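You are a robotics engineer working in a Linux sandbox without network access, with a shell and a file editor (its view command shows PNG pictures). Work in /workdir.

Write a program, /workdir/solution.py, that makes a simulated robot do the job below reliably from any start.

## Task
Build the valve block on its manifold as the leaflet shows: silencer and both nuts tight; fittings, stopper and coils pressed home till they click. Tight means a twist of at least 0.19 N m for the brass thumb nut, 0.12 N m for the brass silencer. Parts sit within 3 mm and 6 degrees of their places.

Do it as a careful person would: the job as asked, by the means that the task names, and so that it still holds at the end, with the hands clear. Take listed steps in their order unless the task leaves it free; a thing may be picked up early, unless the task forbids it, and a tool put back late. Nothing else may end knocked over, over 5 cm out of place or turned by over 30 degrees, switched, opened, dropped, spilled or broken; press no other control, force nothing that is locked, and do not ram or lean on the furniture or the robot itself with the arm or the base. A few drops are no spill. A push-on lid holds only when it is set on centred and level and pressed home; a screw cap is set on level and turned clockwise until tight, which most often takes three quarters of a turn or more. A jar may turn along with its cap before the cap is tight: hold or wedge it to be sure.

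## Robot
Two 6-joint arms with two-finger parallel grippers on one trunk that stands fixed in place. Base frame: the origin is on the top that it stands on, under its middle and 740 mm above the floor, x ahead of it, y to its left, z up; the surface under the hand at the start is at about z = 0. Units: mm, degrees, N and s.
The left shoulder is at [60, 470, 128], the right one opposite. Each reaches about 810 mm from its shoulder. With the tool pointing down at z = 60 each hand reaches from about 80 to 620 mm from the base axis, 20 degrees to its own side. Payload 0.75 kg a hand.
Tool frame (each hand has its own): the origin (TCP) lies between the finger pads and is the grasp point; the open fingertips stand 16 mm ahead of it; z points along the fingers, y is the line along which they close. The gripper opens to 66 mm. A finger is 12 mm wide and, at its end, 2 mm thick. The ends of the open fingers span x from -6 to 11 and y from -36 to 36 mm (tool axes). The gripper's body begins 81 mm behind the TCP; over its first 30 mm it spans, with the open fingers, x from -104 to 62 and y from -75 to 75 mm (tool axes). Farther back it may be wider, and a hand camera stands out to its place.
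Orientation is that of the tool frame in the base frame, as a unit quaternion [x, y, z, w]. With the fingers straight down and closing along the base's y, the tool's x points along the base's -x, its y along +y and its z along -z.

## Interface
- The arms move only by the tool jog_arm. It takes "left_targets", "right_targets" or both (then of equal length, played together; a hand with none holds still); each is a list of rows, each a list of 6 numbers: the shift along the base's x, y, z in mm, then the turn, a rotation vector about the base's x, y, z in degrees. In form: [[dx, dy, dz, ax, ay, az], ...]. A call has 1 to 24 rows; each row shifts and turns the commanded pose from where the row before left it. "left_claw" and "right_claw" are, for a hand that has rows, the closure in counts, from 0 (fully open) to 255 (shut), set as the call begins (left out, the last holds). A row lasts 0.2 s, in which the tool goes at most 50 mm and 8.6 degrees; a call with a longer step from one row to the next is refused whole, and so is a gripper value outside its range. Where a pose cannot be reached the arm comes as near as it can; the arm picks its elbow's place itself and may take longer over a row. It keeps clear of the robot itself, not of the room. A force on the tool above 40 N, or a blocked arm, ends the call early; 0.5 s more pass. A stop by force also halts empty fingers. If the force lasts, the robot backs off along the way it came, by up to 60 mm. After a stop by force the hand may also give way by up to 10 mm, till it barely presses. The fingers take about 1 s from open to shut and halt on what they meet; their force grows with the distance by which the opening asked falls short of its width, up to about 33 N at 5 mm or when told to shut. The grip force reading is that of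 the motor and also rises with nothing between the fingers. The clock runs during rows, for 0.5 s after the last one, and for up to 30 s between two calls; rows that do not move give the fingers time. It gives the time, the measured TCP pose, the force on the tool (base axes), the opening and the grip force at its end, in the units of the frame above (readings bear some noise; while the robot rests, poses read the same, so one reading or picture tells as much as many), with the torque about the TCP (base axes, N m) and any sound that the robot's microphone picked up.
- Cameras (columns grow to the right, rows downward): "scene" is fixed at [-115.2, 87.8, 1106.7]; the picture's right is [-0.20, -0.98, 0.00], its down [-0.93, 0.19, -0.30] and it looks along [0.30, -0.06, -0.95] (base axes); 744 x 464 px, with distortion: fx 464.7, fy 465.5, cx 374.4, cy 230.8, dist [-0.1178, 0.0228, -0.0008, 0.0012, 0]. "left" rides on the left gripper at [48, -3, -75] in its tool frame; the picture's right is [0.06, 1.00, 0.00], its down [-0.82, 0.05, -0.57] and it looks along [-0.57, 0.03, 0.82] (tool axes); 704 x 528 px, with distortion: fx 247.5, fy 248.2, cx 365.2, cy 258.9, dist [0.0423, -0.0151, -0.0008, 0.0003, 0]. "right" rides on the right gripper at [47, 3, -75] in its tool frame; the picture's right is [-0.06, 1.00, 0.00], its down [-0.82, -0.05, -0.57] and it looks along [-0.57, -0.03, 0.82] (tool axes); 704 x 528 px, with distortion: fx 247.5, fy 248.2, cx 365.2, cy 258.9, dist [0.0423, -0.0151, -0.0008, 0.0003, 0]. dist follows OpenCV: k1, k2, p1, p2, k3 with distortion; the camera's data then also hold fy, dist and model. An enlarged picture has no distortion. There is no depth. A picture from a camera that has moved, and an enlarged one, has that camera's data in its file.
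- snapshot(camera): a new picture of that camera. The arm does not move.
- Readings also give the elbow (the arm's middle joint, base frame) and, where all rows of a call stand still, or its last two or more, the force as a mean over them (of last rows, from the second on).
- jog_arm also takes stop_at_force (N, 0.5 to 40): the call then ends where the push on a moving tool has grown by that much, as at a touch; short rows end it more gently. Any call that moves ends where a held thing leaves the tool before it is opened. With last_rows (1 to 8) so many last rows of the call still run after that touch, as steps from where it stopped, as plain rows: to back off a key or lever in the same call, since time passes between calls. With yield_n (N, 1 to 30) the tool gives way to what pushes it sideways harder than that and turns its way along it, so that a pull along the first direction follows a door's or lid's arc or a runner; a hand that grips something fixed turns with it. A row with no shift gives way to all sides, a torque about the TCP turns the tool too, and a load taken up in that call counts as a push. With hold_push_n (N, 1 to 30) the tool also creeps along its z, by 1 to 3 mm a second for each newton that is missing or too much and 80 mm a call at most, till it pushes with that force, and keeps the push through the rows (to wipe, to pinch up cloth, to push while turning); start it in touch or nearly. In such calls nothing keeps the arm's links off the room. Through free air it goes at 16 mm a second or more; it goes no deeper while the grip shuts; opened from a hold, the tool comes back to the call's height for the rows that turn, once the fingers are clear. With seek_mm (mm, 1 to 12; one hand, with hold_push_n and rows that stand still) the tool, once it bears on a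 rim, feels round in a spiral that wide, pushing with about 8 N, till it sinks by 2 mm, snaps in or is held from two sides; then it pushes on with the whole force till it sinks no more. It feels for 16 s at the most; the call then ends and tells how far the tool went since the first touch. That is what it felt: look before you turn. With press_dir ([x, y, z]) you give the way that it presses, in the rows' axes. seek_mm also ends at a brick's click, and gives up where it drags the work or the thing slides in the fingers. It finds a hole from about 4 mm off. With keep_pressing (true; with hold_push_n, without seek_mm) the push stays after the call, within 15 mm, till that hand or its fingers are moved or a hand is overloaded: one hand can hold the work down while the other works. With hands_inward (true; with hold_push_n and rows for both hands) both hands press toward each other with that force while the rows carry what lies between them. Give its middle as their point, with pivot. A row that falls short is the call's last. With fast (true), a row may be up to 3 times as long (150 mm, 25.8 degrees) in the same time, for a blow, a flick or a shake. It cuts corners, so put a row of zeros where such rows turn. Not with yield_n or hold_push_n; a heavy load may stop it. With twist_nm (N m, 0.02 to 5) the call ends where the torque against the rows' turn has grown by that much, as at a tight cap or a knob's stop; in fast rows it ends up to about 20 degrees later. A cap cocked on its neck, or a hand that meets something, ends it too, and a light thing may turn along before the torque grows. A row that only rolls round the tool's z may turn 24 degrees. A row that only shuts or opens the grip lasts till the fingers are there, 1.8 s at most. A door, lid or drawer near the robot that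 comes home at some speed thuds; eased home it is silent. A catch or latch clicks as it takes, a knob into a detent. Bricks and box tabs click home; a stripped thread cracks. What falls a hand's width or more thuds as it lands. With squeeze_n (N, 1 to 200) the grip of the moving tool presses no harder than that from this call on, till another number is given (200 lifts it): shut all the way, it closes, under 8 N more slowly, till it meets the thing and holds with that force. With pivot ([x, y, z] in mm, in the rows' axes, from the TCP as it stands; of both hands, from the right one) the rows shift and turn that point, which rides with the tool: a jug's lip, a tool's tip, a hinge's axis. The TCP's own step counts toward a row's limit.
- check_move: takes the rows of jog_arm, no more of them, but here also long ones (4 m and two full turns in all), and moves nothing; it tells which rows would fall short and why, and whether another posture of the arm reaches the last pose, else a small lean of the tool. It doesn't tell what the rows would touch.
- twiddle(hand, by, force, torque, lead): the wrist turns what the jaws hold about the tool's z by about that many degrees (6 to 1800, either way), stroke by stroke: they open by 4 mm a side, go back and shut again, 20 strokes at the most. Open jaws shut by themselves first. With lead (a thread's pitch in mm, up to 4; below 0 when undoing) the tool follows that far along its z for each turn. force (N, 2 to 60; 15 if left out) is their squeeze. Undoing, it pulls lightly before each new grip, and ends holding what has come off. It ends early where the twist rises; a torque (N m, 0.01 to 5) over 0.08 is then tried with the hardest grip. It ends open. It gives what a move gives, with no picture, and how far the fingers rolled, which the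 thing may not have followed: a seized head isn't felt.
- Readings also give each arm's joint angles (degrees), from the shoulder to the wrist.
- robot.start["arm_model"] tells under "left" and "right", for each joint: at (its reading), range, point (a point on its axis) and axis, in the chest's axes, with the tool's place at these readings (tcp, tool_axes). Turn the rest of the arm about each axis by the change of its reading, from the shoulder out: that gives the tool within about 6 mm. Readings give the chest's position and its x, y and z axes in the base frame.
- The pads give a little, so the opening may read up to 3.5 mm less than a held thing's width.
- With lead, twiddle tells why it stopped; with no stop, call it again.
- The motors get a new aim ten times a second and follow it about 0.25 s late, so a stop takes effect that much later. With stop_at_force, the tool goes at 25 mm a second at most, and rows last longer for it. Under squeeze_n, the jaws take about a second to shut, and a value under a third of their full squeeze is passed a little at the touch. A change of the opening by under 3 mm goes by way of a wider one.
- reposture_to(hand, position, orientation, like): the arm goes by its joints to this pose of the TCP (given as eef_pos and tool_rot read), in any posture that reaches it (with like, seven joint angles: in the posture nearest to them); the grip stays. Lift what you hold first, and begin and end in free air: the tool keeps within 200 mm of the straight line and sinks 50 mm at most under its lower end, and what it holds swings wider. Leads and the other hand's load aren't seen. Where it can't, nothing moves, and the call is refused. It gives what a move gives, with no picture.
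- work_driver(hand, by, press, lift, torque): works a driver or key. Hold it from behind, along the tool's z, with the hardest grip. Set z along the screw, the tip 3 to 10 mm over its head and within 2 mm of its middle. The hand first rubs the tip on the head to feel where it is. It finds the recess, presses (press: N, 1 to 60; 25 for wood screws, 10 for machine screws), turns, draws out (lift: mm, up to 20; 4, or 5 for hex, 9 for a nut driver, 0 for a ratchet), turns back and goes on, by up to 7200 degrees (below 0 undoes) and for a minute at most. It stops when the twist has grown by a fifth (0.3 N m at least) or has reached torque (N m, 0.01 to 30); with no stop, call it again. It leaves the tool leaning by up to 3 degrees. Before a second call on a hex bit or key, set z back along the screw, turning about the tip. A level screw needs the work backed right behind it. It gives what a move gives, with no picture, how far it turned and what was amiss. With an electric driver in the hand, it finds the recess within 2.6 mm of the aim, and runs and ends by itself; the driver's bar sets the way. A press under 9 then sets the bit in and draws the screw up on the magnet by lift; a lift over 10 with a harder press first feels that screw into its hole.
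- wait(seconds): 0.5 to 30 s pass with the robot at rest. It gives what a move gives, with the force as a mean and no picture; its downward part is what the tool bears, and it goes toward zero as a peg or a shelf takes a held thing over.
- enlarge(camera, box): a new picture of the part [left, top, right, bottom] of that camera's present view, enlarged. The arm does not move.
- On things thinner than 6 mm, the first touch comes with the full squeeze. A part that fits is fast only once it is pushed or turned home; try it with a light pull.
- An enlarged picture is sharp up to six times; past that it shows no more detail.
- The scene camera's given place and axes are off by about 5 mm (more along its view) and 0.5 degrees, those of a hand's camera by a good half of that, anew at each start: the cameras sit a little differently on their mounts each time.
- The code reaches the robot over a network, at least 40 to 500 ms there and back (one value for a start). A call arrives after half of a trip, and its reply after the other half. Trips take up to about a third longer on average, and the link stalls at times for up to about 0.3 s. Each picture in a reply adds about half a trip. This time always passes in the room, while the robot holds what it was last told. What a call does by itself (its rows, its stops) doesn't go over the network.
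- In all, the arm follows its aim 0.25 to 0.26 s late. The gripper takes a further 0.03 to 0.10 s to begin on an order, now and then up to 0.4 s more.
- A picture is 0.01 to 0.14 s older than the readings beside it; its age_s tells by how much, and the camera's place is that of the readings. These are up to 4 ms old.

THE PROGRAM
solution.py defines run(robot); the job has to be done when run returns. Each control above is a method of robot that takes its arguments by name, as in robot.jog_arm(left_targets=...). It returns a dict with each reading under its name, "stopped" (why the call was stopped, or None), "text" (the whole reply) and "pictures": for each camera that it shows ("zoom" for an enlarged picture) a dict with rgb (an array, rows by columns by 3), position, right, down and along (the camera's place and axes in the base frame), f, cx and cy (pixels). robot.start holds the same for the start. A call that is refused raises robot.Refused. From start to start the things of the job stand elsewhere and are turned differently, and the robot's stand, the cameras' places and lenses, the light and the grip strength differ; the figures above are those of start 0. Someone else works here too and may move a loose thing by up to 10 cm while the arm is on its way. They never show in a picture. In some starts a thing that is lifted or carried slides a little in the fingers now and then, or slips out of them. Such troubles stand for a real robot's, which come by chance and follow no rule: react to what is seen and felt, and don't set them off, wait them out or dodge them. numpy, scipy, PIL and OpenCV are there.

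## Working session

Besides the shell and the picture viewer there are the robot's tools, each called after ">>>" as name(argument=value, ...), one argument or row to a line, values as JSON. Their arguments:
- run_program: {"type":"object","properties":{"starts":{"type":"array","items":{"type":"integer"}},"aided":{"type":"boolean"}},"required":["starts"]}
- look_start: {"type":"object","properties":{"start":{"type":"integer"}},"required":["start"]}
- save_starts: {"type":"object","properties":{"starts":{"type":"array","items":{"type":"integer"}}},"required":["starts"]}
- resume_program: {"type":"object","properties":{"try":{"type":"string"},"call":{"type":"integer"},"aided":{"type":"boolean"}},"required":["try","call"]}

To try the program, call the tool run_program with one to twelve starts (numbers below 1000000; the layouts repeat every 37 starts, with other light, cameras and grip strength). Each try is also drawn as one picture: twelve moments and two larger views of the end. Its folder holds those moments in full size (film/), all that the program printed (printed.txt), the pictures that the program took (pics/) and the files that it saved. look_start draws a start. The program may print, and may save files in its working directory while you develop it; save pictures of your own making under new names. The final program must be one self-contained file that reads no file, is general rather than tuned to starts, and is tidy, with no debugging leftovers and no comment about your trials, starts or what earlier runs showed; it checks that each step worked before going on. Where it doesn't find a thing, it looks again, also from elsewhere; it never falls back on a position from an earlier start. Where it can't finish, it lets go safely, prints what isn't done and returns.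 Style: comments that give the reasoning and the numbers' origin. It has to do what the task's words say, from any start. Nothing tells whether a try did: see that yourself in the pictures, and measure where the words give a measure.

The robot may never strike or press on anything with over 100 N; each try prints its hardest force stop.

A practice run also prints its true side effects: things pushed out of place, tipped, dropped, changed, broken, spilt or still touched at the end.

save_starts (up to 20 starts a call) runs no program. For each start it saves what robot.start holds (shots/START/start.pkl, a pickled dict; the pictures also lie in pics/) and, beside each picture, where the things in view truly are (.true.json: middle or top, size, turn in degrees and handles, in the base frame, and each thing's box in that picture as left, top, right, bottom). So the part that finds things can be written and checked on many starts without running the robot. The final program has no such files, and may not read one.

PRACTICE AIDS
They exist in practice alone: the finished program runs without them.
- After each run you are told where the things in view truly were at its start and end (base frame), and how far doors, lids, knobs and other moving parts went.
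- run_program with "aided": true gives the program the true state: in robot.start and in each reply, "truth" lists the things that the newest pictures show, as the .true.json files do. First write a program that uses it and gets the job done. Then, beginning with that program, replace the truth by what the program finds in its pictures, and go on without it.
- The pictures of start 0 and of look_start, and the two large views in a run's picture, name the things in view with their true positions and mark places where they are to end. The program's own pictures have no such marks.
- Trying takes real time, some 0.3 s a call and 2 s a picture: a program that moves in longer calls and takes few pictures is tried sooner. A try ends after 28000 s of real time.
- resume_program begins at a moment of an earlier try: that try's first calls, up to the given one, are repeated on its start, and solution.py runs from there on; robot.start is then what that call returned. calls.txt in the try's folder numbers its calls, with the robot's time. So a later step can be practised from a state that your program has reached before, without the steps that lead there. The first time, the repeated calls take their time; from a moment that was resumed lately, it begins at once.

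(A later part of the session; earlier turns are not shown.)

```bash
cd /workdir; cat src/a_geometry.py src/b_arm.py
```

```text
import collections
import functools
import itertools
import re

import cv2
import numpy as np
from scipy.ndimage import maximum_filter1d
from scipy.optimize import least_squares
from scipy.spatial import ConvexHull, cKDTree
from scipy.spatial.transform import Rotation

# ----------------------------------------------------------------------------------------------
# Geometry. Lengths are mm, angles degrees; a pose is a 4x4 matrix.
# ----------------------------------------------------------------------------------------------

RAD = np.pi / 180
EX, EY, EZ = np.eye(3)
DOWN = np.diag([-1.0, 1.0, -1.0])  # the tool pointing straight down, closing along the base's y


class Trouble(Exception):
    """A step did not work; the message says what was seen or felt."""


class Dropped(Trouble):
    """The fingers have shut on nothing."""


class Changed(Trouble):
    """Things are not where the plan took them to be."""


class Missing(Trouble):
    """A part is nowhere to be seen."""


def vec(*values):
    return np.array(values, float)


def norm(v):
    return float(np.linalg.norm(v))


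def unit(v):
    return v / np.maximum(np.linalg.norm(v, axis=-1, keepdims=True), 1e-9)


def rot(rotvec):
    return cv2.Rodrigues(np.asarray(rotvec, float) * RAD)[0]


def turn_of(R):
    return cv2.Rodrigues(np.ascontiguousarray(R[:3, :3]))[0].ravel() / RAD


def quat_matrix(q):
    x, y, z, w = unit(np.asarray(q, float))
    K = np.array([[0, -z, y], [z, 0, -x], [-y, x, 0]])
    return np.eye(3) + 2 * w * K + 2 * K @ K


def pose(p=(0, 0, 0), R=None):
    T = np.eye(4)
    T[:3, 3] = p
    if R is not None:
        T[:3, :3] = R
    return T


def inv(T):
    return pose(-T[:3, :3].T @ T[:3, 3], T[:3, :3].T)


def carry(T, points):
    return np.asarray(points, float) @ T[:3, :3].T + T[:3, 3]


def shifted(T, shift):
    return pose(T[:3, 3] + shift, T[:3, :3])


def altered(T, change):
    """T after a shift and a turn about its own origin, both given along its own axes."""
    return T @ pose(change[:3], rot(change[3:]))


def change_between(A, B):
    """The change for which altered(A, change) is B."""
    D = inv(A) @ B
    return np.r_[D[:3, 3], turn_of(D)]


def step_between(A, B):
    """The shift and turn from A to B along the outer frame's axes, as in a row of jog_arm."""
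    return np.r_[B[:3, 3] - A[:3, 3], turn_of(B[:3, :3] @ A[:3, :3].T)]


def angle_between(a, b):
    return float(np.arccos(np.clip(unit(a) @ unit(b), -1, 1)) / RAD)


def tilt_of(T):
    return angle_between(T[:3, 2], EZ)


def swing(a, b):
    """The smallest rotation that takes direction a to direction b."""
    return rot(unit(np.cross(a, b)) * angle_between(a, b))


def heading(v):
    return float(np.arctan2(v[1], v[0]) / RAD)


def wrap(angle):
    return (angle + 180) % 360 - 180


def around(point, radius):
    """The corners of a flat box about a point."""
    return point + np.array(list(itertools.product((-1, 1), (-1, 1), (-0.3, 0.3)))) * radius


# ----------------------------------------------------------------------------------------------
# The arms
# ----------------------------------------------------------------------------------------------

# The joints are waist, shoulder, elbow, forearm roll, wrist pitch and wrist roll. Each acts as a
# spring with dry friction. These figures were measured by comparing commands with readings.
STICK = vec(0.27, 0.54, 0.43, 0.17, 0.14, 0.29)  # degrees by which a moving joint trails
SOFTNESS = vec(0.3, 0.24, 0.29, 1.5, 1.5, 2.0)  # degrees a joint yields per N m
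SAG = vec(0.75, 0.53, 0.57) / 300  # degrees per mm of level upper arm / forearm / forearm (elbow)
OPEN = 66.0  # the gripper's full opening
TIP = 16.0  # the fingertips stand this far ahead of the TCP


class Chain:
    """Kinematics of an arm with a spherical wrist. Each link lies along its own x axis."""

    AXES = (2, 1, 1, 0, 1, 0)
    TOOL = np.array([[0.0, 0, 1], [0, 1, 0], [-1, 0, 0]])

    def __init__(self, start, hand):
        model = start["arm_model"][hand]
        chest = pose(start["chest position"], np.transpose(start["chest axes"]))
        real = [0, 1, 3, 4, 5, 6]  # the model's third joint is a dummy
        points = carry(chest, model["point"])[real]
        axes = (np.array(model["axis"]) @ chest[:3, :3].T)[real]
        self.first = chest @ pose(model["tcp"], rot(turn_of(np.transpose(model["tool_axes"]))))
        self.shoulder = points[1]
        self.upper, self.fore = norm(points[2] - points[1]), norm(points[4] - points[2])
        self.palm = norm(self.first[:3, 3] - points[4])
        self.start = self.solve(self.first)
        self.sign = np.sign((self.forward(self.start)[2] * axes).sum(1))
        self.real, self.at = real, np.array(model["at"])[real]
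        ends = self.start[:, None] + self.sign[:, None] * (np.array(model["range"])[real] - self.at[:, None])
        self.low, self.high = ends.min(1), ends.max(1)

    def from_readings(self, angles):
        return self.start + self.sign * (np.array(angles)[self.real] - self.at)

    def forward(self, q):
        """The tool's pose, and a point on each joint's axis and that axis."""
        R, p, points, axes = np.eye(3), self.shoulder, [], []
        for axis, angle, length in zip(self.AXES, q, (0, self.upper, self.fore, 0, 0, self.palm)):
            points.append(p)
            axes.append(R[:, axis])
            R = R @ rot(np.eye(3)[axis] * angle)
            p = p + R[:, 0] * length
        return pose(p, R @ self.TOOL), np.array(points), np.array(axes)

    def jacobian(self, q, point=None):
        """Shift (mm) of a point that rides with the tool, and the tool's turn, per joint degree."""
        T, points, axes = self.forward(q)
        point = T[:3, 3] if point is None else point
        return np.vstack([np.cross(axes, point - points).T * RAD, axes.T])

    def solve(self, T):
        """The elbow-up joint angles for a tool pose or an array of them; NaN beyond the arm's length."""
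        upper, fore = self.upper, self.fore
        wrist = T[..., :3, 3] - self.palm * T[..., :3, 2] - self.shoulder
        span = np.linalg.norm(wrist, axis=-1)
        span = np.where((abs(upper - fore) + 1 < span) & (span < upper + fore), span, np.nan)
        waist = np.arctan2(wrist[..., 1], wrist[..., 0])
        shoulder = -np.arcsin(wrist[..., 2] / span) - np.arccos((upper ** 2 + span ** 2 - fore ** 2) / (2 * upper * span))
        elbow = np.arccos((span ** 2 - upper ** 2 - fore ** 2) / (2 * upper * fore))
        cw, sw, cp, sp = np.cos(waist), np.sin(waist), np.cos(shoulder + elbow), np.sin(shoulder + elbow)
        forearm = np.stack([cw * cp, sw * cp, -sp, -sw, cw, 0 * sp, cw * sp, sw * sp, cp], -1)
        W = forearm.reshape(*span.shape, 3, 3) @ T[..., :3, :3] @ self.TOOL.T  # what the wrist must turn
        return np.stack([waist, shoulder, elbow, np.arctan2(W[..., 1, 0], -W[..., 2, 0]),
                         np.arccos(np.clip(W[..., 0, 0], -1, 1)), np.arctan2(W[..., 0, 1], W[..., 0, 2])], -1) / RAD

    def droop(self, q):
        """What gravity does to shoulder and elbow: it grows with the links' level lengths."""
        upper, fore = self.upper * np.cos(q[1] * RAD), self.fore * np.cos((q[1] + q[2]) * RAD)
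        return vec(0, SAG[0] * upper + SAG[1] * fore, SAG[2] * fore, 0, 0, 0)


class Arm:
    """One arm, moved by its joints so that friction, sag and the motors' offsets are made up for.

    q is what the motors read; aim is what they are told. The true pose is that of q + offset.
    """

    def __init__(self, robot, hand):
        self.robot, self.hand = robot, hand
        self.side = 1 if hand == "left" else -1
        self.chain = Chain(robot.start, hand)
        self.offset = np.zeros(6)
        self.given_mount = inv(self.chain.first) @ camera_pose(robot.start["pictures"][hand])
        self.mount = self.given_mount.copy()
        self.q = self.chain.start.copy()
        self.aim = self.q - self.chain.droop(self.q)
        self.unsure = 2.5  # mm by which the controller's own aim may differ from that
        self.reply = robot.start
        self.opening = OPEN
        self.claw = 0
        self.why = ""  # the reason for the last stop
        self.sounds = ""
        self.held, self.hold, self.width = None, None, None  # the part in the fingers, its pose in the tool, its width

    # What the readings say

    def true_pose(self, q=None, offset=None):
        q = self.q if q is None else q
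        offset = self.offset if offset is None else offset
        return self.chain.forward(q + offset)[0]

    def joints_for(self, T):
        """The readings at which the tool is truly at T."""
        return self.chain.solve(T) - self.offset

    def margin(self, q):
        """Degrees to the nearest joint limit; a nearly straight elbow or wrist counts as one."""
        low = np.maximum(self.chain.low, (-360, -360, 14, -360, 12, -360))
        return np.nan_to_num(np.minimum(q - low, self.chain.high - q).min(-1), nan=-1.0)

    def read(self, reply):
        """Blend joint angles and tool pose, each rounded in its own way, into one reading."""
        self.reply = reply
        q = self.chain.from_readings(reply[self.hand + "_joint angles"])
        told = pose(reply[self.hand + "_eef_pos"], quat_matrix(reply[self.hand + "_tool_rot"]))
        weight = 1 / vec(0.06, 0.06, 0.06, 0.04, 0.04, 0.04)
        A = np.vstack([self.chain.jacobian(q) * weight[:, None], np.eye(6) / 0.03])
        b = np.r_[step_between(self.chain.forward(q)[0], told) * weight, np.zeros(6)]
        self.q = q + np.linalg.lstsq(A, b, rcond=None)[0]
        self.opening = reply[self.hand + "_opening"]
        self.sounds += reply.get("heard", "")
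        self.force = np.array(reply[self.hand + "_wrist_force"])
        self.torque = np.array(reply[self.hand + "_ft_torque"])

    def read_camera(self, picture):
        """A picture tells where the arm has crept to since the last reading."""
        self.q = self.chain.solve(camera_pose(picture) @ inv(self.given_mount))

    def load(self, tool):
        """The solids that the hand holds, as (solid, pose), with the tool at the given pose."""
        return [(solid, tool @ self.hold) for solid in self.held.shape.solids] if self.held else []

    def bodies(self):
        """The upper arm, the forearm and the hand, as (solid, pose)."""
        T, points, _ = self.chain.forward(self.q + self.offset)
        links = [(LINK, pose(a, swing(EZ, b - a))) for a, b in (points[1:3], points[2:5:2])]
        return links + fingers_at(T, self.opening) + [(box, T) for box in HAND_BODY]

    def find_aim(self):
        """After a call that moved the aim by itself, get it back from the motors' torques."""
        _, points, axes = self.chain.forward(self.q)
        torques = np.r_[np.cross(axes, points[4] - points)[:3] @ self.force / 1000, axes[3:] @ self.torque]
        self.aim, self.unsure = self.q - self.chain.droop(self.q) - SOFTNESS * torques, 6.0

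    def correct_aim(self, errors, slid):
        """Joints that slid a good way end where they were led, give or take 0.35 degrees; the rest is the aim's error.

        The controller adds up steps of the tool, so that error is a pose and not a set of joint angles.
        """
        doubt = np.linalg.inv(self.chain.jacobian(self.aim)) * self.unsure * vec(1, 1, 1, 0.1, 0.1, 0.1)
        share = np.linalg.solve(doubt[slid].T @ doubt[slid] + 0.35 ** 2 * np.eye(6), doubt[slid].T @ np.clip(errors[slid], -1.5, 1.5))
        self.aim, self.unsure = self.aim + doubt @ share, max(1.0, 0.8 * self.unsure)

    # Motion

    def rest_aim(self, q):
        """The aim under which the joints bear no friction at q, and so do not creep."""
        return q - self.chain.droop(q)

    def push_aim(self, q, force, point=None):
        """The extra aim that makes the tool exert this force at a point, and no torque there."""
        return SOFTNESS * (self.chain.jacobian(q, point)[:3].T @ force) / RAD / 1000

    def play(self, rows):
        """One call of jog_arm; tells whether it ran to its end."""
        self.read(self.robot.jog_arm(**{self.hand + "_targets": [[round(float(v), 3) for v in row] for row in rows],
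                                        self.hand + "_claw": self.claw}))
        done = not self.reply["stopped"] and "out of reach" not in self.reply["text"]
        if not done:
            self.why = self.reply["stopped"] or "the pose is out of its reach"
            self.read(self.robot.wait(seconds=1.0))  # time for emptied fingers to shut
            self.find_aim()
        if self.held and self.opening < 4:
            raise Dropped("the %s slipped out of the fingers" % self.held.name)
        return done

    def send(self, aims):
        """Play joint aims, one a row; steps too long for one row are split."""
        rows = []
        for aim in aims:
            whole = step_between(self.chain.forward(self.aim)[0], self.chain.forward(aim)[0])
            count = int(max(norm(whole[:3]) / 44, norm(whole[3:]) / 7.8)) + 1  # limits: 50 mm, 8.6 deg
            stops = [self.chain.forward(self.aim + (aim - self.aim) * k / count)[0] for k in range(count + 1)]
            rows += [step_between(a, b) for a, b in zip(stops, stops[1:])]
            self.aim = aim
        return all(self.play(part) for part in np.array_split(np.array(rows), -(-len(rows) // 24)))

    def roll(self, steps):
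        """Turn the last joint alone, by these steps of 24 degrees at most. Gives the twist that it then exerts."""
        axis = self.chain.forward(self.aim)[0][:3, 2]
        self.aim = self.aim + vec(0, 0, 0, 0, 0, sum(steps))
        if not self.play([np.r_[0, 0, 0, axis * step] for step in [*steps, 0]]):
            raise Trouble("the %s wrist was stopped: %s" % (self.hand, self.why))
        return -self.torque @ axis

    def allows(self, stops, first=0):
        """Whether the controller, which keeps the arm off the robot's body, would let it go through these readings.

        Only the way from the stop of the index first on is judged.
        """
        aims, count = [self.aim, *map(self.rest_aim, stops)], 24 // len(stops)
        path = [self.aim] + [q for a, b in zip(aims, aims[1:]) for q in np.linspace(a, b, count + 1)[1:]]
        tools = [self.chain.forward(q)[0] for q in path]
        rows = [step_between(a, b).round(3).tolist() for a, b in zip(tools, tools[1:])]
        text = self.robot.check_move(**{self.hand + "_targets": rows})["text"]
        return all(int(row) <= first * count for row in re.findall(r"\d+", text.split("(")[0]))

    def follow(self, path):
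        """Go through joint readings in free air. Each joint is led by as much as it will trail."""
        aims, before, lead = [], self.q, np.zeros(6)
        for q in path:
            lead = np.where(abs(q - before) > 0.02, np.sign(q - before), lead)
            aims.append(self.rest_aim(q) + STICK * lead)
            before = q
        start, goal = self.q, path[-1]
        done = self.send(aims + [aims[-1], self.rest_aim(goal)])
        if done:
            self.correct_aim(self.q - goal, (abs(goal - start) > 1.0) & (abs(self.q - start) > 1.0))
        return done

    def sweep(self, start, goal, pace=40.0):
        """Joint readings from start to goal, pace mm (or 7 degrees) apart."""
        whole = step_between(self.true_pose(start), self.true_pose(goal))
        count = int(np.ceil(max(norm(whole[:3]) / pace, norm(whole[3:]) / 7, abs(goal - start).max() / 10)))
        return [start + (goal - start) * (k + 1) / count for k in range(count)] or [goal]

    def line(self, T, pace):
        """Move straight to the true pose T, by pace mm a row."""
        start = self.true_pose()
        whole = step_between(start, T)
        count = int(max(norm(whole[:3]) / pace, norm(whole[3:]) / 7)) + 1
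        path = [self.joints_for(pose(start[:3, 3] + whole[:3] * k / count, rot(whole[3:] * k / count) @ start[:3, :3]))
                for k in range(1, count + 1)]
        if np.isnan(path).any():
            raise Trouble("a straight move leaves the %s arm's reach" % self.hand)
        if not self.follow(path):
            raise Trouble("the %s arm was stopped: %s" % (self.hand, self.why))

    def rise(self, height):
        """Go straight up by so much, or as far as the arm reaches."""
        for lift in np.arange(height, 4, -5.0):
            if self.margin(self.joints_for(shifted(self.true_pose(), EZ * lift))) > -0.99:
                return self.line(shifted(self.true_pose(), EZ * lift), 12)

    def set_claw(self, opening):
        self.claw = int(round(np.clip(255 * (1 - opening / OPEN), 0, 255)))

    def grip(self, opening):
        self.set_claw(opening)
        self.send([self.aim])


def camera_pose(picture):
    axes = np.transpose([picture["right"], picture["down"], picture["along"]])
    return pose(picture["position"], rot(turn_of(axes)))
```

```bash
cd /workdir; cat src/e_cell.py; cat src/c_shapes.py
```

```text
# ----------------------------------------------------------------------------------------------
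# The work cell: what stands where, and how a hand gets about and looks
# ----------------------------------------------------------------------------------------------

class Thing:
    def __init__(self, name, shape, T):
        self.name, self.shape, self.T = name, shape, T

    def middle(self):
        return carry(self.T, self.shape.middle)


class Part(Thing):
    """A loose part, until it has a seat."""

    def __init__(self, kind, T, studied=False):
        super().__init__(kind.name, kind.shape, T)
        self.kind, self.seat, self.studied = kind, None, studied
        self.error = np.zeros(3)  # by how much the hand that last looked at it in its seat saw it displaced
        self.fitted = None  # its pose in that look, if it could be made out

    def askew(self):
        """Whether it lies on the work or leans on something."""
        ups = (np.array(self.kind.rests)[:, None] @ self.kind.spins)[..., 2, :3]
        return self.shape.bottom(self.T) > DECK - 4 or (ups @ self.T[2, :3]).max() < np.cos(10 * RAD)


def bodies_of(things):
    return [(solid, thing.T) for thing in things for solid in thing.shape.solids]


def lowest_of(bodies):
    return min(carry(T, solid.corners)[:, 2].min() for solid, T in bodies)


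class Room:
    """The things to keep clear of, as a cloud of points on their skins; only those over the height above."""

    def __init__(self, things, above):
        self.clouds = [carry(thing.T, thing.shape.skin) for thing in things]
        self.clouds = [cloud[cloud[:, 2] > above] for cloud in self.clouds]
        self.clouds = [cloud for cloud in self.clouds if len(cloud)]
        self.low, self.high = (np.array([end(cloud, 0) for cloud in self.clouds]) for end in (np.min, np.max))

    def clearance(self, T, opening, load=(), cap=30.0, floor=0.0):
        """The least gap, up to cap, round a hand at T and its load of (solid, pose in the tool).

        Fingers and load are measured against a table of the height floor.
        """
        low = fingers_at(T, opening) + [(solid, T @ place) for solid, place in load]
        high = [(box, T) for box in HAND_BODY]
        gap = min(cap, lowest_of(low) - floor, lowest_of(high))
        for solid, at in low + high:
            corners = carry(at, solid.corners)
            low, high = corners.min(0) - max(gap, 0), corners.max(0) + max(gap, 0)
            for k in np.flatnonzero(((self.high > low) & (self.low < high)).all(1)):
                points = self.clouds[k]
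                for axis in (2, 1, 0):
                    points = points[(points[:, axis] > low[axis]) & (points[:, axis] < high[axis])]
                gap = solid.distance(carry(inv(at), points)).min(initial=gap)
        return gap


class Cell:
    def __init__(self, robot):
        self.robot = robot
        self.arms = [Arm(robot, hand) for hand in ("left", "right")]
        self.things = [Thing("mast", MAST, MAST_POSE), Thing("mast's foot", MAST_FOOT, np.eye(4))]
        self.things += [Thing("arm base", ARM_BASE, pose((*arm.chain.shoulder[:2], 0))) for arm in self.arms]
        self.manifold = None
        self.sightings = []

    def room(self, part, T=None):
        """The room round a part. Given its pose, what it stands on is left out: fingertips may come close to that."""
        return Room([thing for thing in self.things if thing is not part], -1.0 if T is None else part.shape.bottom(T) + 2)

    # Getting about

    def raised(self, arm, q, lift, pull):
        """q with the wrist so much higher and nearer to the shoulder, and the tool turned alike."""
        T, points, _ = arm.chain.forward(q)
        wrist = points[4] - arm.chain.shoulder
        height = wrist[2] + lift
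        longest = arm.chain.upper + arm.chain.fore - 8
        radius = min(max(norm(wrist[:2]) - pull, min(norm(wrist[:2]), 260)), np.sqrt(max(longest ** 2 - height ** 2, 1)))
        found = arm.chain.solve(shifted(T, np.r_[unit(wrist[:2]) * radius, height] - wrist))
        return found if arm.margin(found) > 0 else q

    def toward_body(self, arm, tool):
        """The way to the mast or the arm's base, where the hand could meet one of them; else zero."""
        for axis, reach in ((np.zeros(3), 175), (arm.chain.shoulder, 245)):
            way = (axis - tool[:3, 3]) * (1, 1, 0)
            if norm(way) < reach:
                return unit(way)
        return np.zeros(3)

    def backed(self, arm, q, by):
        """q with the hand so much farther from the robot's body, if it is near that."""
        tool = arm.true_pose(q)
        found = arm.joints_for(shifted(tool, (EZ / 4 - self.toward_body(arm, tool)) * by))
        return found if self.toward_body(arm, tool).any() and arm.margin(found) > 0 else q

    def route(self, arm, goal):
        """A path to the joint readings goal: the lowest of a few that keeps clear of everything."""
        room, load = self.room(arm.held), arm.load(np.eye(4))

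        def gap(q):  # a part that has been moved may stand anywhere, and the tallest is 46 mm high
            return room.clearance(arm.true_pose(q), arm.opening, load, floor=35.0)

        ends = [(arm.true_pose(q)[:3, 3], gap(q)) for q in (arm.q, goal)]

        def spare(q):  # the gap asked for grows with the distance from a tight start or goal
            here = arm.true_pose(q)[:3, 3]
            return gap(q) - min(25, *[min(0.8 * end, end) - 1 + 0.15 * norm(here - point) for point, end in ends])

        def near_body(path):
            return any(self.toward_body(arm, arm.true_pose(q)).any() for q in path)

        best, detours = (-10, None), ((0, 0), (40, 0), (80, 0), (0, 60), (50, 80), (130, 40), (100, 160), (160, 260))
        for (lift, pull), back in itertools.product(detours, (0, 80) if near_body([arm.q, goal]) else (0,)):
            first, last = self.backed(arm, arm.q, back), self.backed(arm, goal, back)
            stops = [arm.q, first, self.raised(arm, first, lift, pull), self.raised(arm, last, lift, pull), last, goal]
            stops = [arm.q] + [b for a, b in zip(stops, stops[1:-1]) if b is not a and b is not goal] + [goal]
            path = [q for a, b in zip(stops, stops[1:]) for q in arm.sweep(a, b, 20)]
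            worst = min(map(spare, path))
            if worst > best[0] and near_body(path) and not arm.allows(stops[1:]):
                worst = min(worst, 0) - 6
            if worst > best[0]:
                best = (worst, stops)
            if worst >= 0:
                break
        if not best[1]:
            raise Trouble("no free way was found for the %s hand" % arm.hand)
        return [q for a, b in zip(best[1], best[1][1:]) for q in arm.sweep(a, b)]

    def other(self, arm):
        return self.arms[arm is self.arms[0]]

    def in_the_way(self, arm):
        """Whether the other hand is near the middle of the table."""
        return self.other(arm).true_pose()[1, 3] * arm.side > -330

    def travel(self, arm, goal):
        if self.in_the_way(arm):
            self.park(self.other(arm))
        self.go(arm, goal)

    def go(self, arm, goal):
        if np.isnan(goal).any():
            raise Trouble("the %s arm is too short" % arm.hand)
        for _ in range(2):
            if arm.follow(self.route(arm, goal)):
                return
        raise Trouble("the %s arm was stopped on its way: %s" % (arm.hand, arm.why))

    def park(self, arm):
        self.go(arm, arm.joints_for(pose(arm.chain.shoulder * (1, 1, 0) + (260, 0, 230), DOWN)))

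    # Looking

    def lens(self, arm, q, opening):
        """A view with no picture: what the hand's camera would take in at the readings q."""
        view = View(self.robot.start["pictures"][arm.hand], arm.true_pose(q) @ arm.mount)
        view.blockers = fingers_at(arm.true_pose(q), opening)
        return view

    def note(self, *values):  # note
        pass  # note
  # note
    def look(self, arm, points=None, zoom=6.0):
        """A picture from the hand's camera; given points, the part of it that holds them."""
        box = None
        if points is not None:
            lens = self.lens(arm, arm.q, arm.opening)
            pixels = np.clip(lens.project(points), 0, lens.size)
            size = lens.size * np.clip((np.ptp(pixels, axis=0) / lens.size).max(), 1 / zoom, 1)
            corner = np.clip((pixels.min(0) + pixels.max(0) - size) / 2, 0, lens.size - size)
            if size[0] < 0.8 * lens.size[0]:
                box = [int(v) for v in np.r_[corner, corner + size]]
        if box:
            picture = self.robot.enlarge(camera=arm.hand, box=box)["pictures"]["zoom"]
        else:
            picture = self.robot.snapshot(camera=arm.hand)["pictures"][arm.hand]
        arm.read_camera(picture)
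        view = View(picture, arm.true_pose() @ arm.mount)
        view.blockers = fingers_at(arm.true_pose(), arm.opening)
        return view

    def viewpoint(self, arm, target, distance, roll=0.0, lean=0.0, side=0.0):
        """Joint readings that show target just over the fingertips, or None.

        The hand is rolled from its arm's plane, and leans outward and sideways by about as much as
        asked: more outward where the arm is too short.
        """
        room, load = self.room(arm.held), arm.load(np.eye(4))
        outward = rot(EZ * heading(target - arm.chain.shoulder))
        sight = unit(vec(-0.15, 0, 1))
        for more, far in sorted(itertools.product((0, -10, 10, 20, 30, 40, 50), (0, 40, 80, 140)), key=lambda c: abs(c[0]) * 3 + c[1]):
            R = outward @ rot((side, -min(lean + more, 55), 0)) @ rot(EZ * roll) @ DOWN
            T = pose(target - R @ (sight * (distance + far) + arm.mount[:3, 3]), R)
            q = arm.joints_for(T)
            if arm.margin(q) > 5 and room.clearance(T, arm.opening, load) >= 28:
                return q
        return None

    # Calibration

    def find_manifold(self, arm):
        """Look for the manifold from high up, from one place after another."""
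        first = [self.manifold.middle()] if self.manifold else []
        for target in first + [vec(x, y * arm.side, DECK) for x, y in ((300, 0), (300, 130), (220, -100), (400, -100), (180, 100), (420, 120))]:
            goal = self.viewpoint(arm, target, 380, roll=-heading(target - arm.chain.shoulder))
            if goal is not None:
                self.travel(arm, goal)
                fit = find_manifold(self.look(arm))
                if fit.support > 0.7 and fit.count > 200:
                    return fit
        raise Trouble("the manifold was not found")

    def calibrate(self):
        """Find the joints' offsets, the cameras' mounts, the manifold and the leaflet."""
        wall = Thing("the room behind the manifold", Shape([Box((140, 300), (-300, 300), (-DECK, 300))], spacing=15.0), None)
        overviews = []
        for arm in self.arms:
            fit = self.find_manifold(arm)
            overviews.append((arm, arm.q, fit.view))
            if not self.manifold:
                self.manifold = Thing("manifold", MANIFOLD, pose((*fit.T[:2, 3], DECK), rot(EZ * heading(fit.T[:3, 0]))))
                self.things += [self.manifold, wall]
            self.note_sighting(arm, fit)
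            # Distance, roll, lean and side lean vary as widely as the job's own poses will.
            for distance, roll, lean, side in ((270, -10, 0, 0), (240, 100, 0, 0), (240, 50, 10, 22), (230, 0, 40, 0),
                                               (380, -30, 45, 0), (250, -70, 10, -20), (230, 40, -10, 0)):
                wall.T = self.manifold.T
                goal = self.viewpoint(arm, carry(wall.T, (-15, 35 * arm.side, 0)), distance, roll * arm.side, lean, side * arm.side)
                if goal is not None:
                    self.travel(arm, goal)
                    self.sight_manifold(arm, self.look(arm, carry(wall.T, MANIFOLD_FACE.corners * 1.25)), 7.0)
            if sum(seen[0] is arm for seen in self.sightings) < 4:
                raise Trouble("the %s camera saw the manifold too seldom to be trusted" % arm.hand)
        self.find_leaflet(overviews, wall)

    def sight_manifold(self, arm, view, play):
        M = self.manifold.T
        fit = Fit(view, MANIFOLD_FACE, M, (play, play, play, 2, 2, 2), [(s, M) for s in MANIFOLD_PINS.solids],
                  facing(view, M, vec(-15, 0, 0)), 2.0)
        if fit.support > 0.65 and fit.count > 120:
            self.note_sighting(arm, fit)

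    def find_leaflet(self, overviews, wall):
        """Put the leaflet's stand in the place of the wall that stood in for it, if it is found."""
        M = shifted(self.manifold.T, -EZ * DECK)
        for further in [None] + [(arm, y) for y in (0, 150, -150) for arm in self.arms]:
            if further:
                arm, y = further
                goal = self.viewpoint(arm, carry(M, (100, y, 0)), 400, 40 * arm.side, 20)
                if goal is None:
                    continue
                self.travel(arm, goal)
                view = self.look(arm)
                overviews = [(arm, arm.q, view)]
            for arm, q, view in overviews:
                view.T, view.blockers = arm.true_pose(q) @ arm.mount, fingers_at(arm.true_pose(q), OPEN)
            views, foot = [view for _, _, view in overviews], inv(LEAFLET_LEAN)
            fits = [Fit(view, LEAFLET, M @ pose((x, y, 0)) @ LEAFLET_LEAN, (12, 12, 1, 0.2, 0.4, 3.5), pivot=foot)
                    for view in views for x in (170, 205, 240) for y in range(-105, 106, 30)]
            # The lines printed on it can pass for its rim in one view, but the paper must end at the rim.
            fit = max(fits, key=lambda fit: fit.support + np.mean([paper_ends(view, fit.T) for view in views]))
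            self.note("leaflet", fit.support, fit.count, [round(paper_ends(view, fit.T), 2) for view in views], fit.T)
            if fit.support > 0.75 and fit.count > 70:
                self.things.remove(wall)
                self.things += [Thing("leaflet", STAND, fit.T), Thing("leaflet's foot", STAND_FOOT, fit.T @ inv(LEAFLET_LEAN))]
                return

    def note_sighting(self, arm, fit):
        """Add a view of the manifold, and fit everything to all views so far."""
        spread = np.linalg.inv(fit.sharpness + 1e-6 * np.eye(6)) + np.diag(vec(0.2, 0.2, 0.3, 0.06, 0.06, 0.05) ** 2)
        weight = np.linalg.inv(np.linalg.cholesky(spread))
        self.sightings.append((arm, arm.q, inv(fit.view.T) @ fit.T @ fit.pivot, fit.pivot, weight))
        # Per arm: six offsets, and the mount's error as the task gives it; then the manifold's place.
        doubt = np.r_[np.tile(vec(2, 2, 2, 2.5, 2.5, 2.5, 3, 3, 3, 0.3, 0.3, 0.3), 2), 50, 50, 0.3, 10]

        def misfit(x):
            M = self.manifold.T @ pose(x[24:27], rot(EZ * x[27]))
            M[2, 3] = DECK + x[26]
            rows = []
            for who, q, seen, pivot, root in self.sightings:
                own = x[12 * self.arms.index(who):]
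                camera = who.true_pose(q, own[:6]) @ altered(who.given_mount, own[6:12])
                miss = root @ change_between(camera @ seen, M @ pivot)
                rows.append(miss / (1 + miss @ miss / 40) ** 0.25)  # a bad view counts for less
            return np.r_[np.ravel(rows), x / doubt]

        guess = np.r_[np.ravel([np.r_[a.offset, change_between(a.given_mount, a.mount)] for a in self.arms]), np.zeros(4)]
        x = least_squares(misfit, guess, x_scale=doubt, method="lm", ftol=1e-3).x
        for who, own in zip(self.arms, x[:24].reshape(2, 12)):
            who.offset, who.mount = own[:6], altered(who.given_mount, own[6:])
        self.manifold.T = self.manifold.T @ pose((x[24], x[25], 0), rot(EZ * x[27]))


# ----------------------------------------------------------------------------------------------
# Shapes, as unions of convex solids. Sizes were measured in enlarged pictures.
# ----------------------------------------------------------------------------------------------

def ring(radius, z, count, x=0.0, y=0.0):
    a = (np.arange(count) + 0.5) * 2 * np.pi / count
    return np.c_[x + radius * np.cos(a), y + radius * np.sin(a), np.full(count, float(z))]


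def ring_edge(radius, z, spacing, x=0.0, y=0.0):
    """Points of a level circle, and its direction at each."""
    points = ring(radius, z, max(10, int(2 * np.pi * radius / spacing)), x, y)
    return points, np.cross(EZ, unit(points - (x, y, z)))


def straight_edge(a, b, spacing):
    count = max(2, int(norm(b - a) / spacing))
    return a + (b - a) * (np.arange(count)[:, None] + 0.5) / count, np.tile(unit(b - a), (count, 1))


class Solid:
    """A convex solid, kept as its corners and its faces' planes."""

    def __init__(self, corners, colour=None):
        self.corners, self.colour = np.array(corners, float), colour
        self.planes = np.unique(ConvexHull(self.corners).equations.round(5), axis=0)
        self.middle, self.low, self.high = self.corners.mean(0), self.corners.min(0), self.corners.max(0)
        self.radius = np.linalg.norm(self.corners - self.middle, axis=1).max()

    def distance(self, points):
        """How far points lie outside (exact before a face, too small before an edge)."""
        return (points @ self.planes[:, :3].T + self.planes[:, 3]).max(-1)

    def crossing(self, points, ends, grow=0.0):
        """The shares of the ways from points to ends at which they enter the solid and leave it; reversed for a miss."""
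        start = points @ self.planes[:, :3].T + self.planes[:, 3] - grow
        rate = ends @ self.planes[:, :3].T + self.planes[:, 3] - grow - start
        rate = np.where(abs(rate) < 1e-9, 1e-9, rate)
        cut = -start / rate
        return np.where(rate < 0, cut, 0).max(1, initial=0), np.where(rate > 0, cut, 1).min(1, initial=1)

    def hides(self, points, eye, grow):
        """Whether the solid, grown by so much, lies between each point and the eye."""
        return np.less(*self.crossing(points, eye, grow))

    def edges(self, eye, spacing):
        return []


class Box(Solid):
    def __init__(self, x, y, z, colour=None):
        super().__init__(list(itertools.product(x, y, z)), colour)
        self.ends = np.array([x, y, z], float)

    def edges(self, eye, spacing):
        facing = np.c_[eye < self.ends[:, 0], eye > self.ends[:, 1]]
        found = []
        for along, i, j in itertools.product(range(3), (0, 1), (0, 1)):
            first, second = (along + 1) % 3, (along + 2) % 3
            if facing[first, i] or facing[second, j]:
                ends = np.zeros((2, 3))
                ends[:, along], ends[:, first], ends[:, second] = self.ends[along], self.ends[first, i], self.ends[second, j]
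                found.append(straight_edge(*ends, spacing))
        return found

    def surface(self, spacing):
        grid = np.stack(np.meshgrid(*[np.linspace(a, b, int((b - a) / spacing) + 2) for a, b in self.ends]), -1)
        grid = grid.reshape(-1, 3)
        return grid[self.distance(grid) > -1e-6]


class Round(Solid):
    """An upright cylinder or cone."""

    def __init__(self, radius, z, colour=None, top_radius=None, x=0.0, y=0.0):
        self.radii, self.z, self.at = (radius, top_radius or radius), z, (x, y)
        super().__init__(np.vstack([ring(r, h, 20, x, y) for r, h in zip(self.radii, z)]), colour)

    def edges(self, eye, spacing):
        found = [ring_edge(r, h, spacing, *self.at) for r, h in zip(self.radii, self.z)]
        # The sides' outline lies where a plane through the eye touches the cone.
        away = eye[:2] - self.at
        widening = (self.radii[1] - self.radii[0]) / (self.z[1] - self.z[0])
        share = (self.radii[0] + widening * (eye[2] - self.z[0])) / max(norm(away), 1e-6)
        for sign in (-1, 1) if abs(share) < 0.9 else ():
            a = heading(away) * RAD + sign * np.arccos(share)
            ends = [vec(self.at[0] + r * np.cos(a), self.at[1] + r * np.sin(a), h) for r, h in zip(self.radii, self.z)]
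            found.append(straight_edge(*ends, spacing))
        return found

    def surface(self, spacing):
        count = int((self.z[1] - self.z[0]) / spacing) + 2
        rings = [ring_edge(r, h, spacing, *self.at)[0]
                 for r, h in zip(np.linspace(*self.radii, count), np.linspace(*self.z, count))]
        return np.vstack(rings + [[[*self.at, h] for h in self.z]])


class Shape:
    """Solids and the circles (x, y, z, radius) that show on them. Upright, it stands on z = 0."""

    def __init__(self, solids, circles=(), spacing=4.0):
        self.solids, self.circles = solids, circles
        self.corners = np.vstack([s.corners for s in solids])
        self.middle = (self.corners.min(0) + self.corners.max(0)) / 2
        self.radius = np.linalg.norm(self.corners - self.middle, axis=1).max()
        self.height = self.corners[:, 2].max()
        self.skin = np.vstack([s.surface(spacing) for s in solids])
        self.colours = sorted({s.colour for s in solids} - {None})

    def bottom(self, T):
        return carry(T, self.corners)[:, 2].min()

    def top(self):
        """The height of the face over its origin."""
        return max(solid.high[2] for solid in self.solids if solid.distance(EZ * solid.middle[2]) < 0)

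    def resting(self, R):
        """The pose, turned by R, that rests on z = 0 with its middle over the origin."""
        return pose((*-(R @ self.middle)[:2], -(self.corners @ R[2]).min()), R)

    def edges(self, eye, spacing):
        """Points and directions of the edges that an eye sees, all in the shape's own frame."""
        found = [edge for solid in self.solids for edge in solid.edges(eye, spacing)]
        found += [ring_edge(r, z, spacing * 0.7, x, y) for x, y, z, r in self.circles]
        points, directions = (np.vstack(part) for part in zip(*found))
        seen = ~np.any([solid.hides(points, eye, -0.2) for solid in self.solids], 0)
        return points[seen], directions[seen]


# The manifold's frame has its origin on the top face, in the middle of the rows of ports.
DECK = 26.0  # height of that face over the table
STATIONS = (63.0, 21.0, -21.0, -63.0)  # y of the four valves, from the left
FRONT = -48.0  # x of the holes for silencer, fittings and stopper
EXHAUST = 102.0  # y of the silencer's hole
POSTS = ((-12.0, 100.0), (-12.0, -100.0))
STEM = 16.0  # x of a valve's stem
MANIFOLD_FACE = Shape([Box((-66, 36), (-118, 118), (-DECK, 0))],
                      [(x, y, 0, 3.25) for x in (-9, 0, 9) for y in STATIONS]
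                      + [(FRONT, y, 0, 4.05) for y in STATIONS] + [(FRONT, EXHAUST, 0, 5.1)], 6.0)
MANIFOLD_TOP = Box((-62, 32), (-114, 114), (-0.1, 0))
MANIFOLD_PINS = Shape([Round(2.5, (0, 15), x=x, y=y) for x in (-20, 20) for y in STATIONS]
                      + [Round(r, z, x=x, y=y) for x, y in POSTS for r, z in ((7, (0, 36)), (2.9, (36, 59.5)))], spacing=3.0)
MANIFOLD_TABS = [Box((-27, -3), y, (-DECK, 8 - DECK)) for y in ((118, 138), (-138, -118))]
MANIFOLD = Shape(MANIFOLD_FACE.solids + MANIFOLD_PINS.solids + MANIFOLD_TABS, MANIFOLD_FACE.circles, 3.0)
MANIFOLD_MARKS = Shape(MANIFOLD_FACE.solids + MANIFOLD_PINS.solids, MANIFOLD_FACE.circles)
MAST_FOOT = Shape([Round(52, (0, 54)), Round(42, (54, 108))], spacing=8.0)
MAST = Shape([Round(24, (0, 900))], spacing=12.0)
MAST_POSE = pose((0, 0, 95), rot(EY * -18))
ARM_BASE = Shape([Round(106, (0, 12)), Round(80, (12, 160))], spacing=8.0)
# The leaflet is an A3 sheet on a stand that leans back by 30 degrees; its frame is on the table.
LEAFLET = Shape([Box((-1, 0), (-210, 210), (0, 297))], spacing=100.0)
LEAFLET_LEAN = pose((0, 0, 7), rot(EY * 30))
STAND = Shape([Box((-8, 12), (-219, 219), (-6, 307))], spacing=10.0)
STAND_FOOT = Shape([Box((0, 175), (-219, 219), (0, 12))], spacing=12.0)


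class Kind:
    """A kind of part.

    grips lists how fingers can take it: the heading of the closing axis, the width across that,
    the spots that the pads may lie on, and the lowest height for the fingertips.
    turns are the turns about its upright axis that leave it the same; tumbles are the other ways
    in which it can come to rest, as turns from upright; tipped are turns from which it falls upright,
    well short of its balance (70 degrees for a seal, 61 for the strap).
    """

    def __init__(self, name, shape, grips, turns, tumbles=(), tipped=()):
        self.name, self.shape, self.grips, self.turns = name, shape, grips, turns
        self.round = len(turns) > 2
        self.spins = np.array([pose(R=rot(EZ * turn)) for turn in turns])
        self.rests = [shape.resting(rot(turn)) for turn in [(0, 0, 0), *tumbles]]
        self.tipped = [shape.resting(rot(turn)) for turn in tipped]


def valve(name, colour):
    # It is 56 by 22 by 28, but the body's edges are rounded and so show 0.2 mm further in.
    # The white one has no stem, and where its bare metal base lies uppermost that looks white too.
    blank = colour == "white"
    solids = [Box((-27.9, 27.9), (-10.9, 10.9), (0, 10), colour if blank else None), Box((-27.8, 27.8), (-10.8, 10.8), (10, 27.8), colour)]
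    stem = [] if blank else [Round(4.5, (27.8, 44.5), x=STEM), Round(4.5, (44.5, 46), None, 3.2, STEM)]
    grips = [(0, 22, [(x, 0, 21) for x in (0, -12, 12)], 12), (90, 56, [(0, 0, 21)], 12)]
    tumbles = [(90, 0, 0), (0, 90, 0)] + ([(-90, 0, 0), (0, -90, 0), (0, 203, 0)] if stem else [(180, 0, 0)])
    return Kind(name, Shape(solids + stem, [(x, 0, 0, 3.25) for x in (-20, 20)]), grips, (0,) if stem else (0, 180), tumbles)


def turned_part(name, solids, circles, width, height, lowest, tilts=(90, 180)):
    return Kind(name, Shape(solids, circles, 3.0), [(0, width, [(0, 0, height)], lowest)], range(0, 360, 15),
                [(0, tilt, 0) for tilt in tilts])


SILENCER = turned_part("silencer", [Round(4.9, (0, 8), "brass"), Round(11.8, (8, 22), "brass"),
                                    Round(10, (22, 42), "bronze", 8), Round(8, (42, 44), "bronze", 6)], (), 23.6, 17, 11, (100, 180))
FITTING = turned_part("fitting", [Round(3.9, (0, 10)), Round(7.5, (10, 16)), Round(7.5, (16, 32), "blue")],
                      [(0, 0, 32, 2.9)], 15, 23, 17)
STOPPER = turned_part("stopper", [Round(3.9, (0, 10), "red"), Round(7.5, (10, 26), "red"), Round(7.5, (26, 28), "red", 5.7)],
                      (), 15, 18, 11.5)
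NUT = turned_part("thumb nut", [Round(7, (0, 6), "brass"), Round(13, (6, 18), "brass")], [(0, 0, 18, 3.3)], 26, 13, 7, (90, 180, 44))
COIL = turned_part("coil", [Round(11, (0, 23.7), "black"), Round(4, (23.7, 25.3), "red")], [(0, 0, 0, 4.7)], 22, 12, 4)
SEAL = Kind("seal", Shape([Box((-27.9, 27.9), (-10.9, 10.9), (0, 8), "orange")], [(x, 0, 8, 3.1) for x in (-20, -9, 0, 9, 20)]),
            [(0, 22, [(x, 0, 5.5) for x in (0, -10, 10, -18, 18)], 1.5), (90, 56, [(0, 0, 5.5)], 1.5)], (0, 180), [(90, 0, 0)], [(45, 0, 0)])
STRAP = Kind("strap", Shape([Box((-9, 9), (-114, 114), (0, 10), "dark")], [(0, y, 10, 3.4) for y in (-100, 100)]),
             [(90, 18, [(0, y, 7) for y in (0, -12, 12)], 2)], (0, 180), [(0, 90, 0)], [(0, 50, 0)])
RACK = Kind("rack", Shape([Box((-18, 18), (-94, 94), (0, 16), "dark")], [(0, y, 16, 4.2) for y in range(-76, 77, 38)]), [], (0, 180))
BLOCK = valve("blanking block", "white")
VALVES = [valve(colour + " valve", colour) for colour in ("blue", "green", "yellow")] + [BLOCK]


def finger(side):
    """A finger's hull at zero opening: x from, x to, inner and outer y, for four heights z."""
    levels = ((TIP, -5, 7, 0, 2), (0, -11, 13, 1.3, 8.5), (-45, -31, 30, 5, 27), (-73, -33, 27, 6, 28))
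    return Solid([(x, side * y, z) for z, x0, x1, y0, y1 in levels for x in (x0, x1) for y in (y0, y1)])


FINGERS = {side: finger(side) for side in (-1, 1)}
# The rest of the hand, with 5 mm to spare all round.
HAND_BODY = (Box((-45, 36), (-82, 82), (-107, -67)),  # the rail of the fingers
             Box((25, 68), (-17, 17), (-99, -66)),  # the hand's camera
             Box((-122, -35), (-37, 37), (-145, -86)),  # the bracket opposite
             Box((-47, 45), (-45, 45), (-235, -100)))  # the wrist
HAND_CORNERS = np.vstack([box.corners for box in HAND_BODY])
LINK = Round(50, (-40, 340))  # generous for the upper arm and the forearm


def fingers_at(T, opening):
    return [(FINGERS[side], T @ pose((0, side * opening / 2, 0))) for side in FINGERS]
```

```bash
cd /workdir/dev; cat off.py; cat devtools.py | head -70; cat sum.sh; cat nf.sh; grep -n "coil" ../runs/030_start17/notes.txt | sed -n 1,60p | cut -c1-220
```

```text
# a Job from a saved state, with no robot
from draw import *
import time
class Fake:
    Refused=RuntimeError
    def __init__(s,start): s.start=start
    def check_move(s,**k): return {'text':'fine'}
def offline(run,call=None,before=None):
    R=Run(run);calls=sorted(int(f.split('_')[-1][:-4]) for f in glob.glob(R.d+'state_*.pkl'))
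    if call is None: call=calls[before]
    else: call=max(c for c in calls if c<=call)
    st=pickle.load(open(R.d+'state_%d.pkl'%call,'rb'));job=Job(Fake(R.start));c=job.cell
    for a in c.arms: a.offset,a.mount=st['arms'][a.hand]
    kinds={k.name:k for k in job.finder.stock};fixed={'manifold':MANIFOLD,'leaflet':STAND,"leaflet's foot":STAND_FOOT}
    for n,T in st['things']:
        if n in kinds: c.things.append(Part(kinds[n],T))
        elif n in fixed: c.things.append(Thing(n,fixed[n],T))
        if n=='manifold': c.manifold=c.things[-1]
    for s in job.seats:
        for p in job.finder.loose(s.kind):
            if norm(p.T[:3,3]-job.place_of(s)[:3,3])<8 and not s.part: p.seat,s.part=s,p;s.done=s.fast=True
    return R,job
import pickle, time, os
np.set_printoptions(suppress=True,linewidth=200,precision=2)
class Log:
    def __init__(s,robot): s.r=robot; s.log=[('start',{},s.slim(robot.start))]; s.start=robot.start; s.Refused=robot.Refused
    def slim(s,r):
        r=dict(r); r['pictures']={c:{k:v for k,v in p.items() if k!='rgb'} for c,p in r.get('pictures',{}).items()}; return r
    def __getattr__(s,n):
        def f(**k):
            r=getattr(s.r,n)(**k); s.log.append((n,k,s.slim(r))); return r
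        return f
    def save(s): pickle.dump(s.log,open('log.pkl','wb'))
NOTES=open('notes.txt','w') if 'runs' in os.getcwd() else None
def _short(v):
    if isinstance(v,np.ndarray) and v.shape==(4,4): return '@(%.1f %.1f %.1f h%.0f t%.0f)'%(*v[:3,3],heading(v[:3,0] if abs(v[2,2])>.7 else v[:3,2]),angle_between(v[:3,2],EZ))
    if isinstance(v,(float,np.floating)): return '%.2f'%v
    return str(v)
def _note(self,*values):
    log=self.robot.log;t=next((r['time'] for _,_,r in log[::-1] if 'time' in r),0)
    print('c%d t%.0f cpu%.0f'%(len(log)-1,t,time.process_time()),*map(_short,values),file=NOTES,flush=True)
Cell.note=_note
def dump_cal(c,f='cal.pkl'): pickle.dump(dict(s=[(a.hand,)+tuple(r) for a,*r in c.sightings],M=c.manifold.T,arms={a.hand:(a.offset,a.mount) for a in c.arms},things=[(t.name,t.T) for t in c.things]),open(f,'wb'))
#!/bin/bash
# sum.sh run: the moves and troubles
grep -h " == \|TROUBLE\|Traceback\|Error" /workdir/runs/$1/notes.txt | sed 's/ cpu[0-9]*//; s/\.00//g' | cut -c1-${2:-150}
#!/bin/bash
f () 
{ 
    awk -v a=$2 -v b=$3 '{c=substr($1,2)+0} c>=a&&c<=b' ../runs/$1/notes.txt | grep -v " try \|blob" | sed 's/ t[0-9]* cpu[0-9]*//; s/  */ /g' | cut -c1-170;
    echo
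}
f "$@"
7:c40 t81 cpu9   try coil 0.89 0.81 1.00 False @(337.1 -106.1 -0.4 h0 t0)
8:c40 t81 cpu9 blob black [ 336. -112.   15.] 12.70 coil
45:c54 t92 cpu14   try coil 0.87 0.83 1.00 False @(119.7 39.3 -0.6 h-0 t0)
46:c54 t92 cpu14 blob black [116.  34.  15.] 11.86 coil
56:c58 t92 cpu16   try coil 0.57 0.68 0.59 True @(102.7 -218.6 1.2 h-0 t0)
57:c58 t92 cpu16   try coil 0.32 0.20 0.74 True @(90.8 -211.9 11.2 h-12 t91)
70:c62 t92 cpu18   try coil 0.35 0.23 0.64 True @(-56.3 409.9 17.1 h22 t102)
71:c62 t92 cpu18   try coil 0.39 0.19 0.81 True @(-41.9 408.8 -0.3 h-0 t0)
72:c62 t92 cpu18   try coil 0.48 0.21 0.85 True @(-28.9 409.3 11.3 h-177 t89)
84:c68 t100 cpu19   try coil 0.89 0.72 1.00 False @(103.5 -219.0 -0.5 h0 t0)
85:c68 t100 cpu19 blob black [ 104. -213.   15.] 16.23 coil
473:c920 t1015 cpu162   try coil 0.45 0.13 0.97 True @(-63.1 418.5 11.8 h165 t91)
474:c920 t1015 cpu162   try coil 0.50 0.09 0.98 True @(-70.7 419.4 25.7 h-180 t180)
475:c920 t1015 cpu162   try coil 0.33 0.06 0.99 True @(-71.4 421.1 0.0 h-0 t0)
632:c1186 t1372 cpu187 == coil 1 coil @(119.7 39.3 -0.6 h-0 t0) left lean 5.00 w 22 cost 8.04 home
633:c1191 t1388 cpu188 pinpoint coil 0.79 0.87 @(117.8 42.0 -0.7 h-0 t0) [-1.89  2.7  -0.11  0.08 -0.16  0.  ]
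634:c1194 t1393 cpu188 gripped coil [-0.36 -2.06 -0.21] 20.70 30.10
635:c1198 t1399 cpu188 in hand coil 0.70 169 [-0.31 -0.46  0.4   0.12  2.06 -0.02] 20.70
641:c1211 t1421 cpu189 in hand coil 0.50 250 [-0.04 -0.01  0.08  0.32 -0.14 -0.08] 20.70
646:c1217 t1428 cpu190 height coil 1 0.59 169 0.00 [ 1.02  0.02  2.59 -0.72 -0.55 -0.  ]
649:c1219 t1434 cpu190 height coil 1 0.80 144 0.04 [ 0.17 -0.02 -0.02  0.52  0.24  0.  ]
653:c1232 t1451 cpu191 height coil 1 0.79 153 0.03 [ 0.1   0.11  1.03 -0.14 -0.23  0.  ]
654:c1232 t1451 cpu192 == coil 2 coil @(337.1 -106.1 -0.4 h0 t0) right lean 0.00 w 22 cost 21.48 @(350.0 0.0 0.0 h60 t0)
656:c1236 t1460 cpu192 pinpoint coil 0.83 0.86 @(336.5 -105.7 -0.2 h-0 t0) [-0.6   0.46  0.26 -0.1   0.01  0.  ]
657:c1239 t1466 cpu192 gripped coil [-0.41 -0.16  0.35] 20.80 30.10
658:c1241 t1469 cpu192 DROP coil @(93.7 -77.7 63.0 h60 t0)
659:c1243 t1472 cpu192 TROUBLE the coil slipped out of the fingers
665:c1266 t1512 cpu200 study coil 4 0.44 0.90 0.25 199 @(286.8 -50.1 26.4 h179 t130)
667:c1296 t1577 cpu204   try coil 0.80 0.69 1.00 False @(413.8 -471.0 11.6 h177 t86)
668:c1296 t1577 cpu204   try coil 0.75 0.24 1.00 False @(394.2 -481.8 11.1 h37 t92)
669:c1296 t1577 cpu204   try coil 0.75 0.32 1.00 False @(403.7 -475.1 25.6 h-180 t180)
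670:c1296 t1577 cpu205   try coil 0.55 0.23 1.00 False @(404.1 -474.5 0.4 h-0 t0)
671:c1296 t1577 cpu205 blob black [ 401. -476.   15.] 16.40 coil
672:c1296 t1577 cpu205 == coil 2 coil @(103.5 -219.0 -0.5 h0 t0) right lean 0.00 w 22 cost 21.66 @(350.0 0.0 0.0 h60 t0)
674:c1299 t1583 cpu205 pinpoint coil 0.76 0.80 @(104.1 -218.0 0.7 h-0 t0) [ 0.62  1.07  1.19 -0.23 -0.05  0.  ]
675:c1302 t1589 cpu205 gripped coil [-0.44 -1.03  0.82] 20.40 29.60
676:c1305 t1595 cpu206 in hand coil 0.69 214 [ 0.12  0.19 -0.21  0.08  0.03  0.01] 20.40
677:c1310 t1601 cpu206 set down coil [ 0.11 -1.08  0.1  -0.44 -0.06  0.11]
678:c1314 t1606 cpu206 == coil 2 coil @(349.9 -1.5 0.0 h60 t0) left lean 0.00 w 22 cost 2.29 home
680:c1322 t1622 cpu207 pinpoint coil 0.79 0.92 @(349.5 -1.4 -0.3 h60 t0) [-0.1   0.47 -0.35 -0.02 -0.07 -0.  ]
681:c1325 t1628 cpu207 gripped coil [ 0.3  -0.3  -1.71] 20.50 29.70
682:c1328 t1634 cpu207 in hand coil 0.78 201 [-0.8  -0.42  0.52  0.    1.44 -0.02] 20.50
688:c1335 t1644 cpu208 in hand coil 0.74 277 [ 0.07  0.01 -0.12  0.   -0.08  0.  ] 20.50
693:c1342 t1652 cpu208 height coil 2 0.78 207 0.00 [-0.03 -0.07 -0.15  0.04  0.24  0.  ]
694:c1342 t1652 cpu210 == coil 3 coil @(413.8 -471.0 11.6 h177 t86) right lean 90.00 w 22 cost 84.65 @(350.0 -162.7 10.9 h90 t90)
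695:c1346 t1661 cpu211 pinpoint coil 0.52 0.83 @(414.6 -470.1 11.5 h176 t87) [-0.76 -1.18 -0.17  0.    0.47 -1.19]
696:c1346 t1661 cpu211   try coil 0.85 0.60 1.00 False @(414.2 -470.2 12.5 h176 t88)
697:c1346 t1661 cpu211   try coil 0.61 0.26 1.00 False @(403.2 -469.8 24.8 h180 t180)
698:c1346 t1661 cpu211   try coil 0.55 0.71 1.00 False @(390.8 -468.3 13.1 h-4 t92)
699:c1346 t1661 cpu211   try coil 0.54 0.20 1.00 False @(403.5 -469.9 0.4 h-0 t0)
700:c1346 t1661 cpu211 blob black [ 402. -469.   12.] 14.46 coil
701:c1349 t1666 cpu211 gripped coil [0.66 0.32 0.03] 21.10 29.90
702:c1351 t1671 cpu211 DROP coil @(169.5 -398.0 74.2 h133 t90)
703:c1353 t1674 cpu211 TROUBLE the coil slipped out of the fingers
704:c1359 t1683 cpu213   try coil 0.70 0.46 0.74 False @(434.0 -330.3 11.5 h139 t91)
705:c1359 t1683 cpu213   try coil 0.18 0.28 0.83 False @(410.3 -323.0 10.9 h21 t90)
706:c1359 t1683 cpu213   try coil 0.40 0.19 0.64 False @(422.9 -322.7 0.4 h-0 t0)
708:c1362 t1686 cpu214   try coil 0.85 0.56 1.00 False @(433.4 -332.6 11.0 h133 t89)
709:c1362 t1686 cpu214   try coil 0.64 0.25 1.00 False @(425.2 -326.3 25.1 h180 t180)
710:c1362 t1686 cpu214   try coil 0.69 0.29 1.00 False @(413.2 -333.5 11.5 h19 t92)
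```

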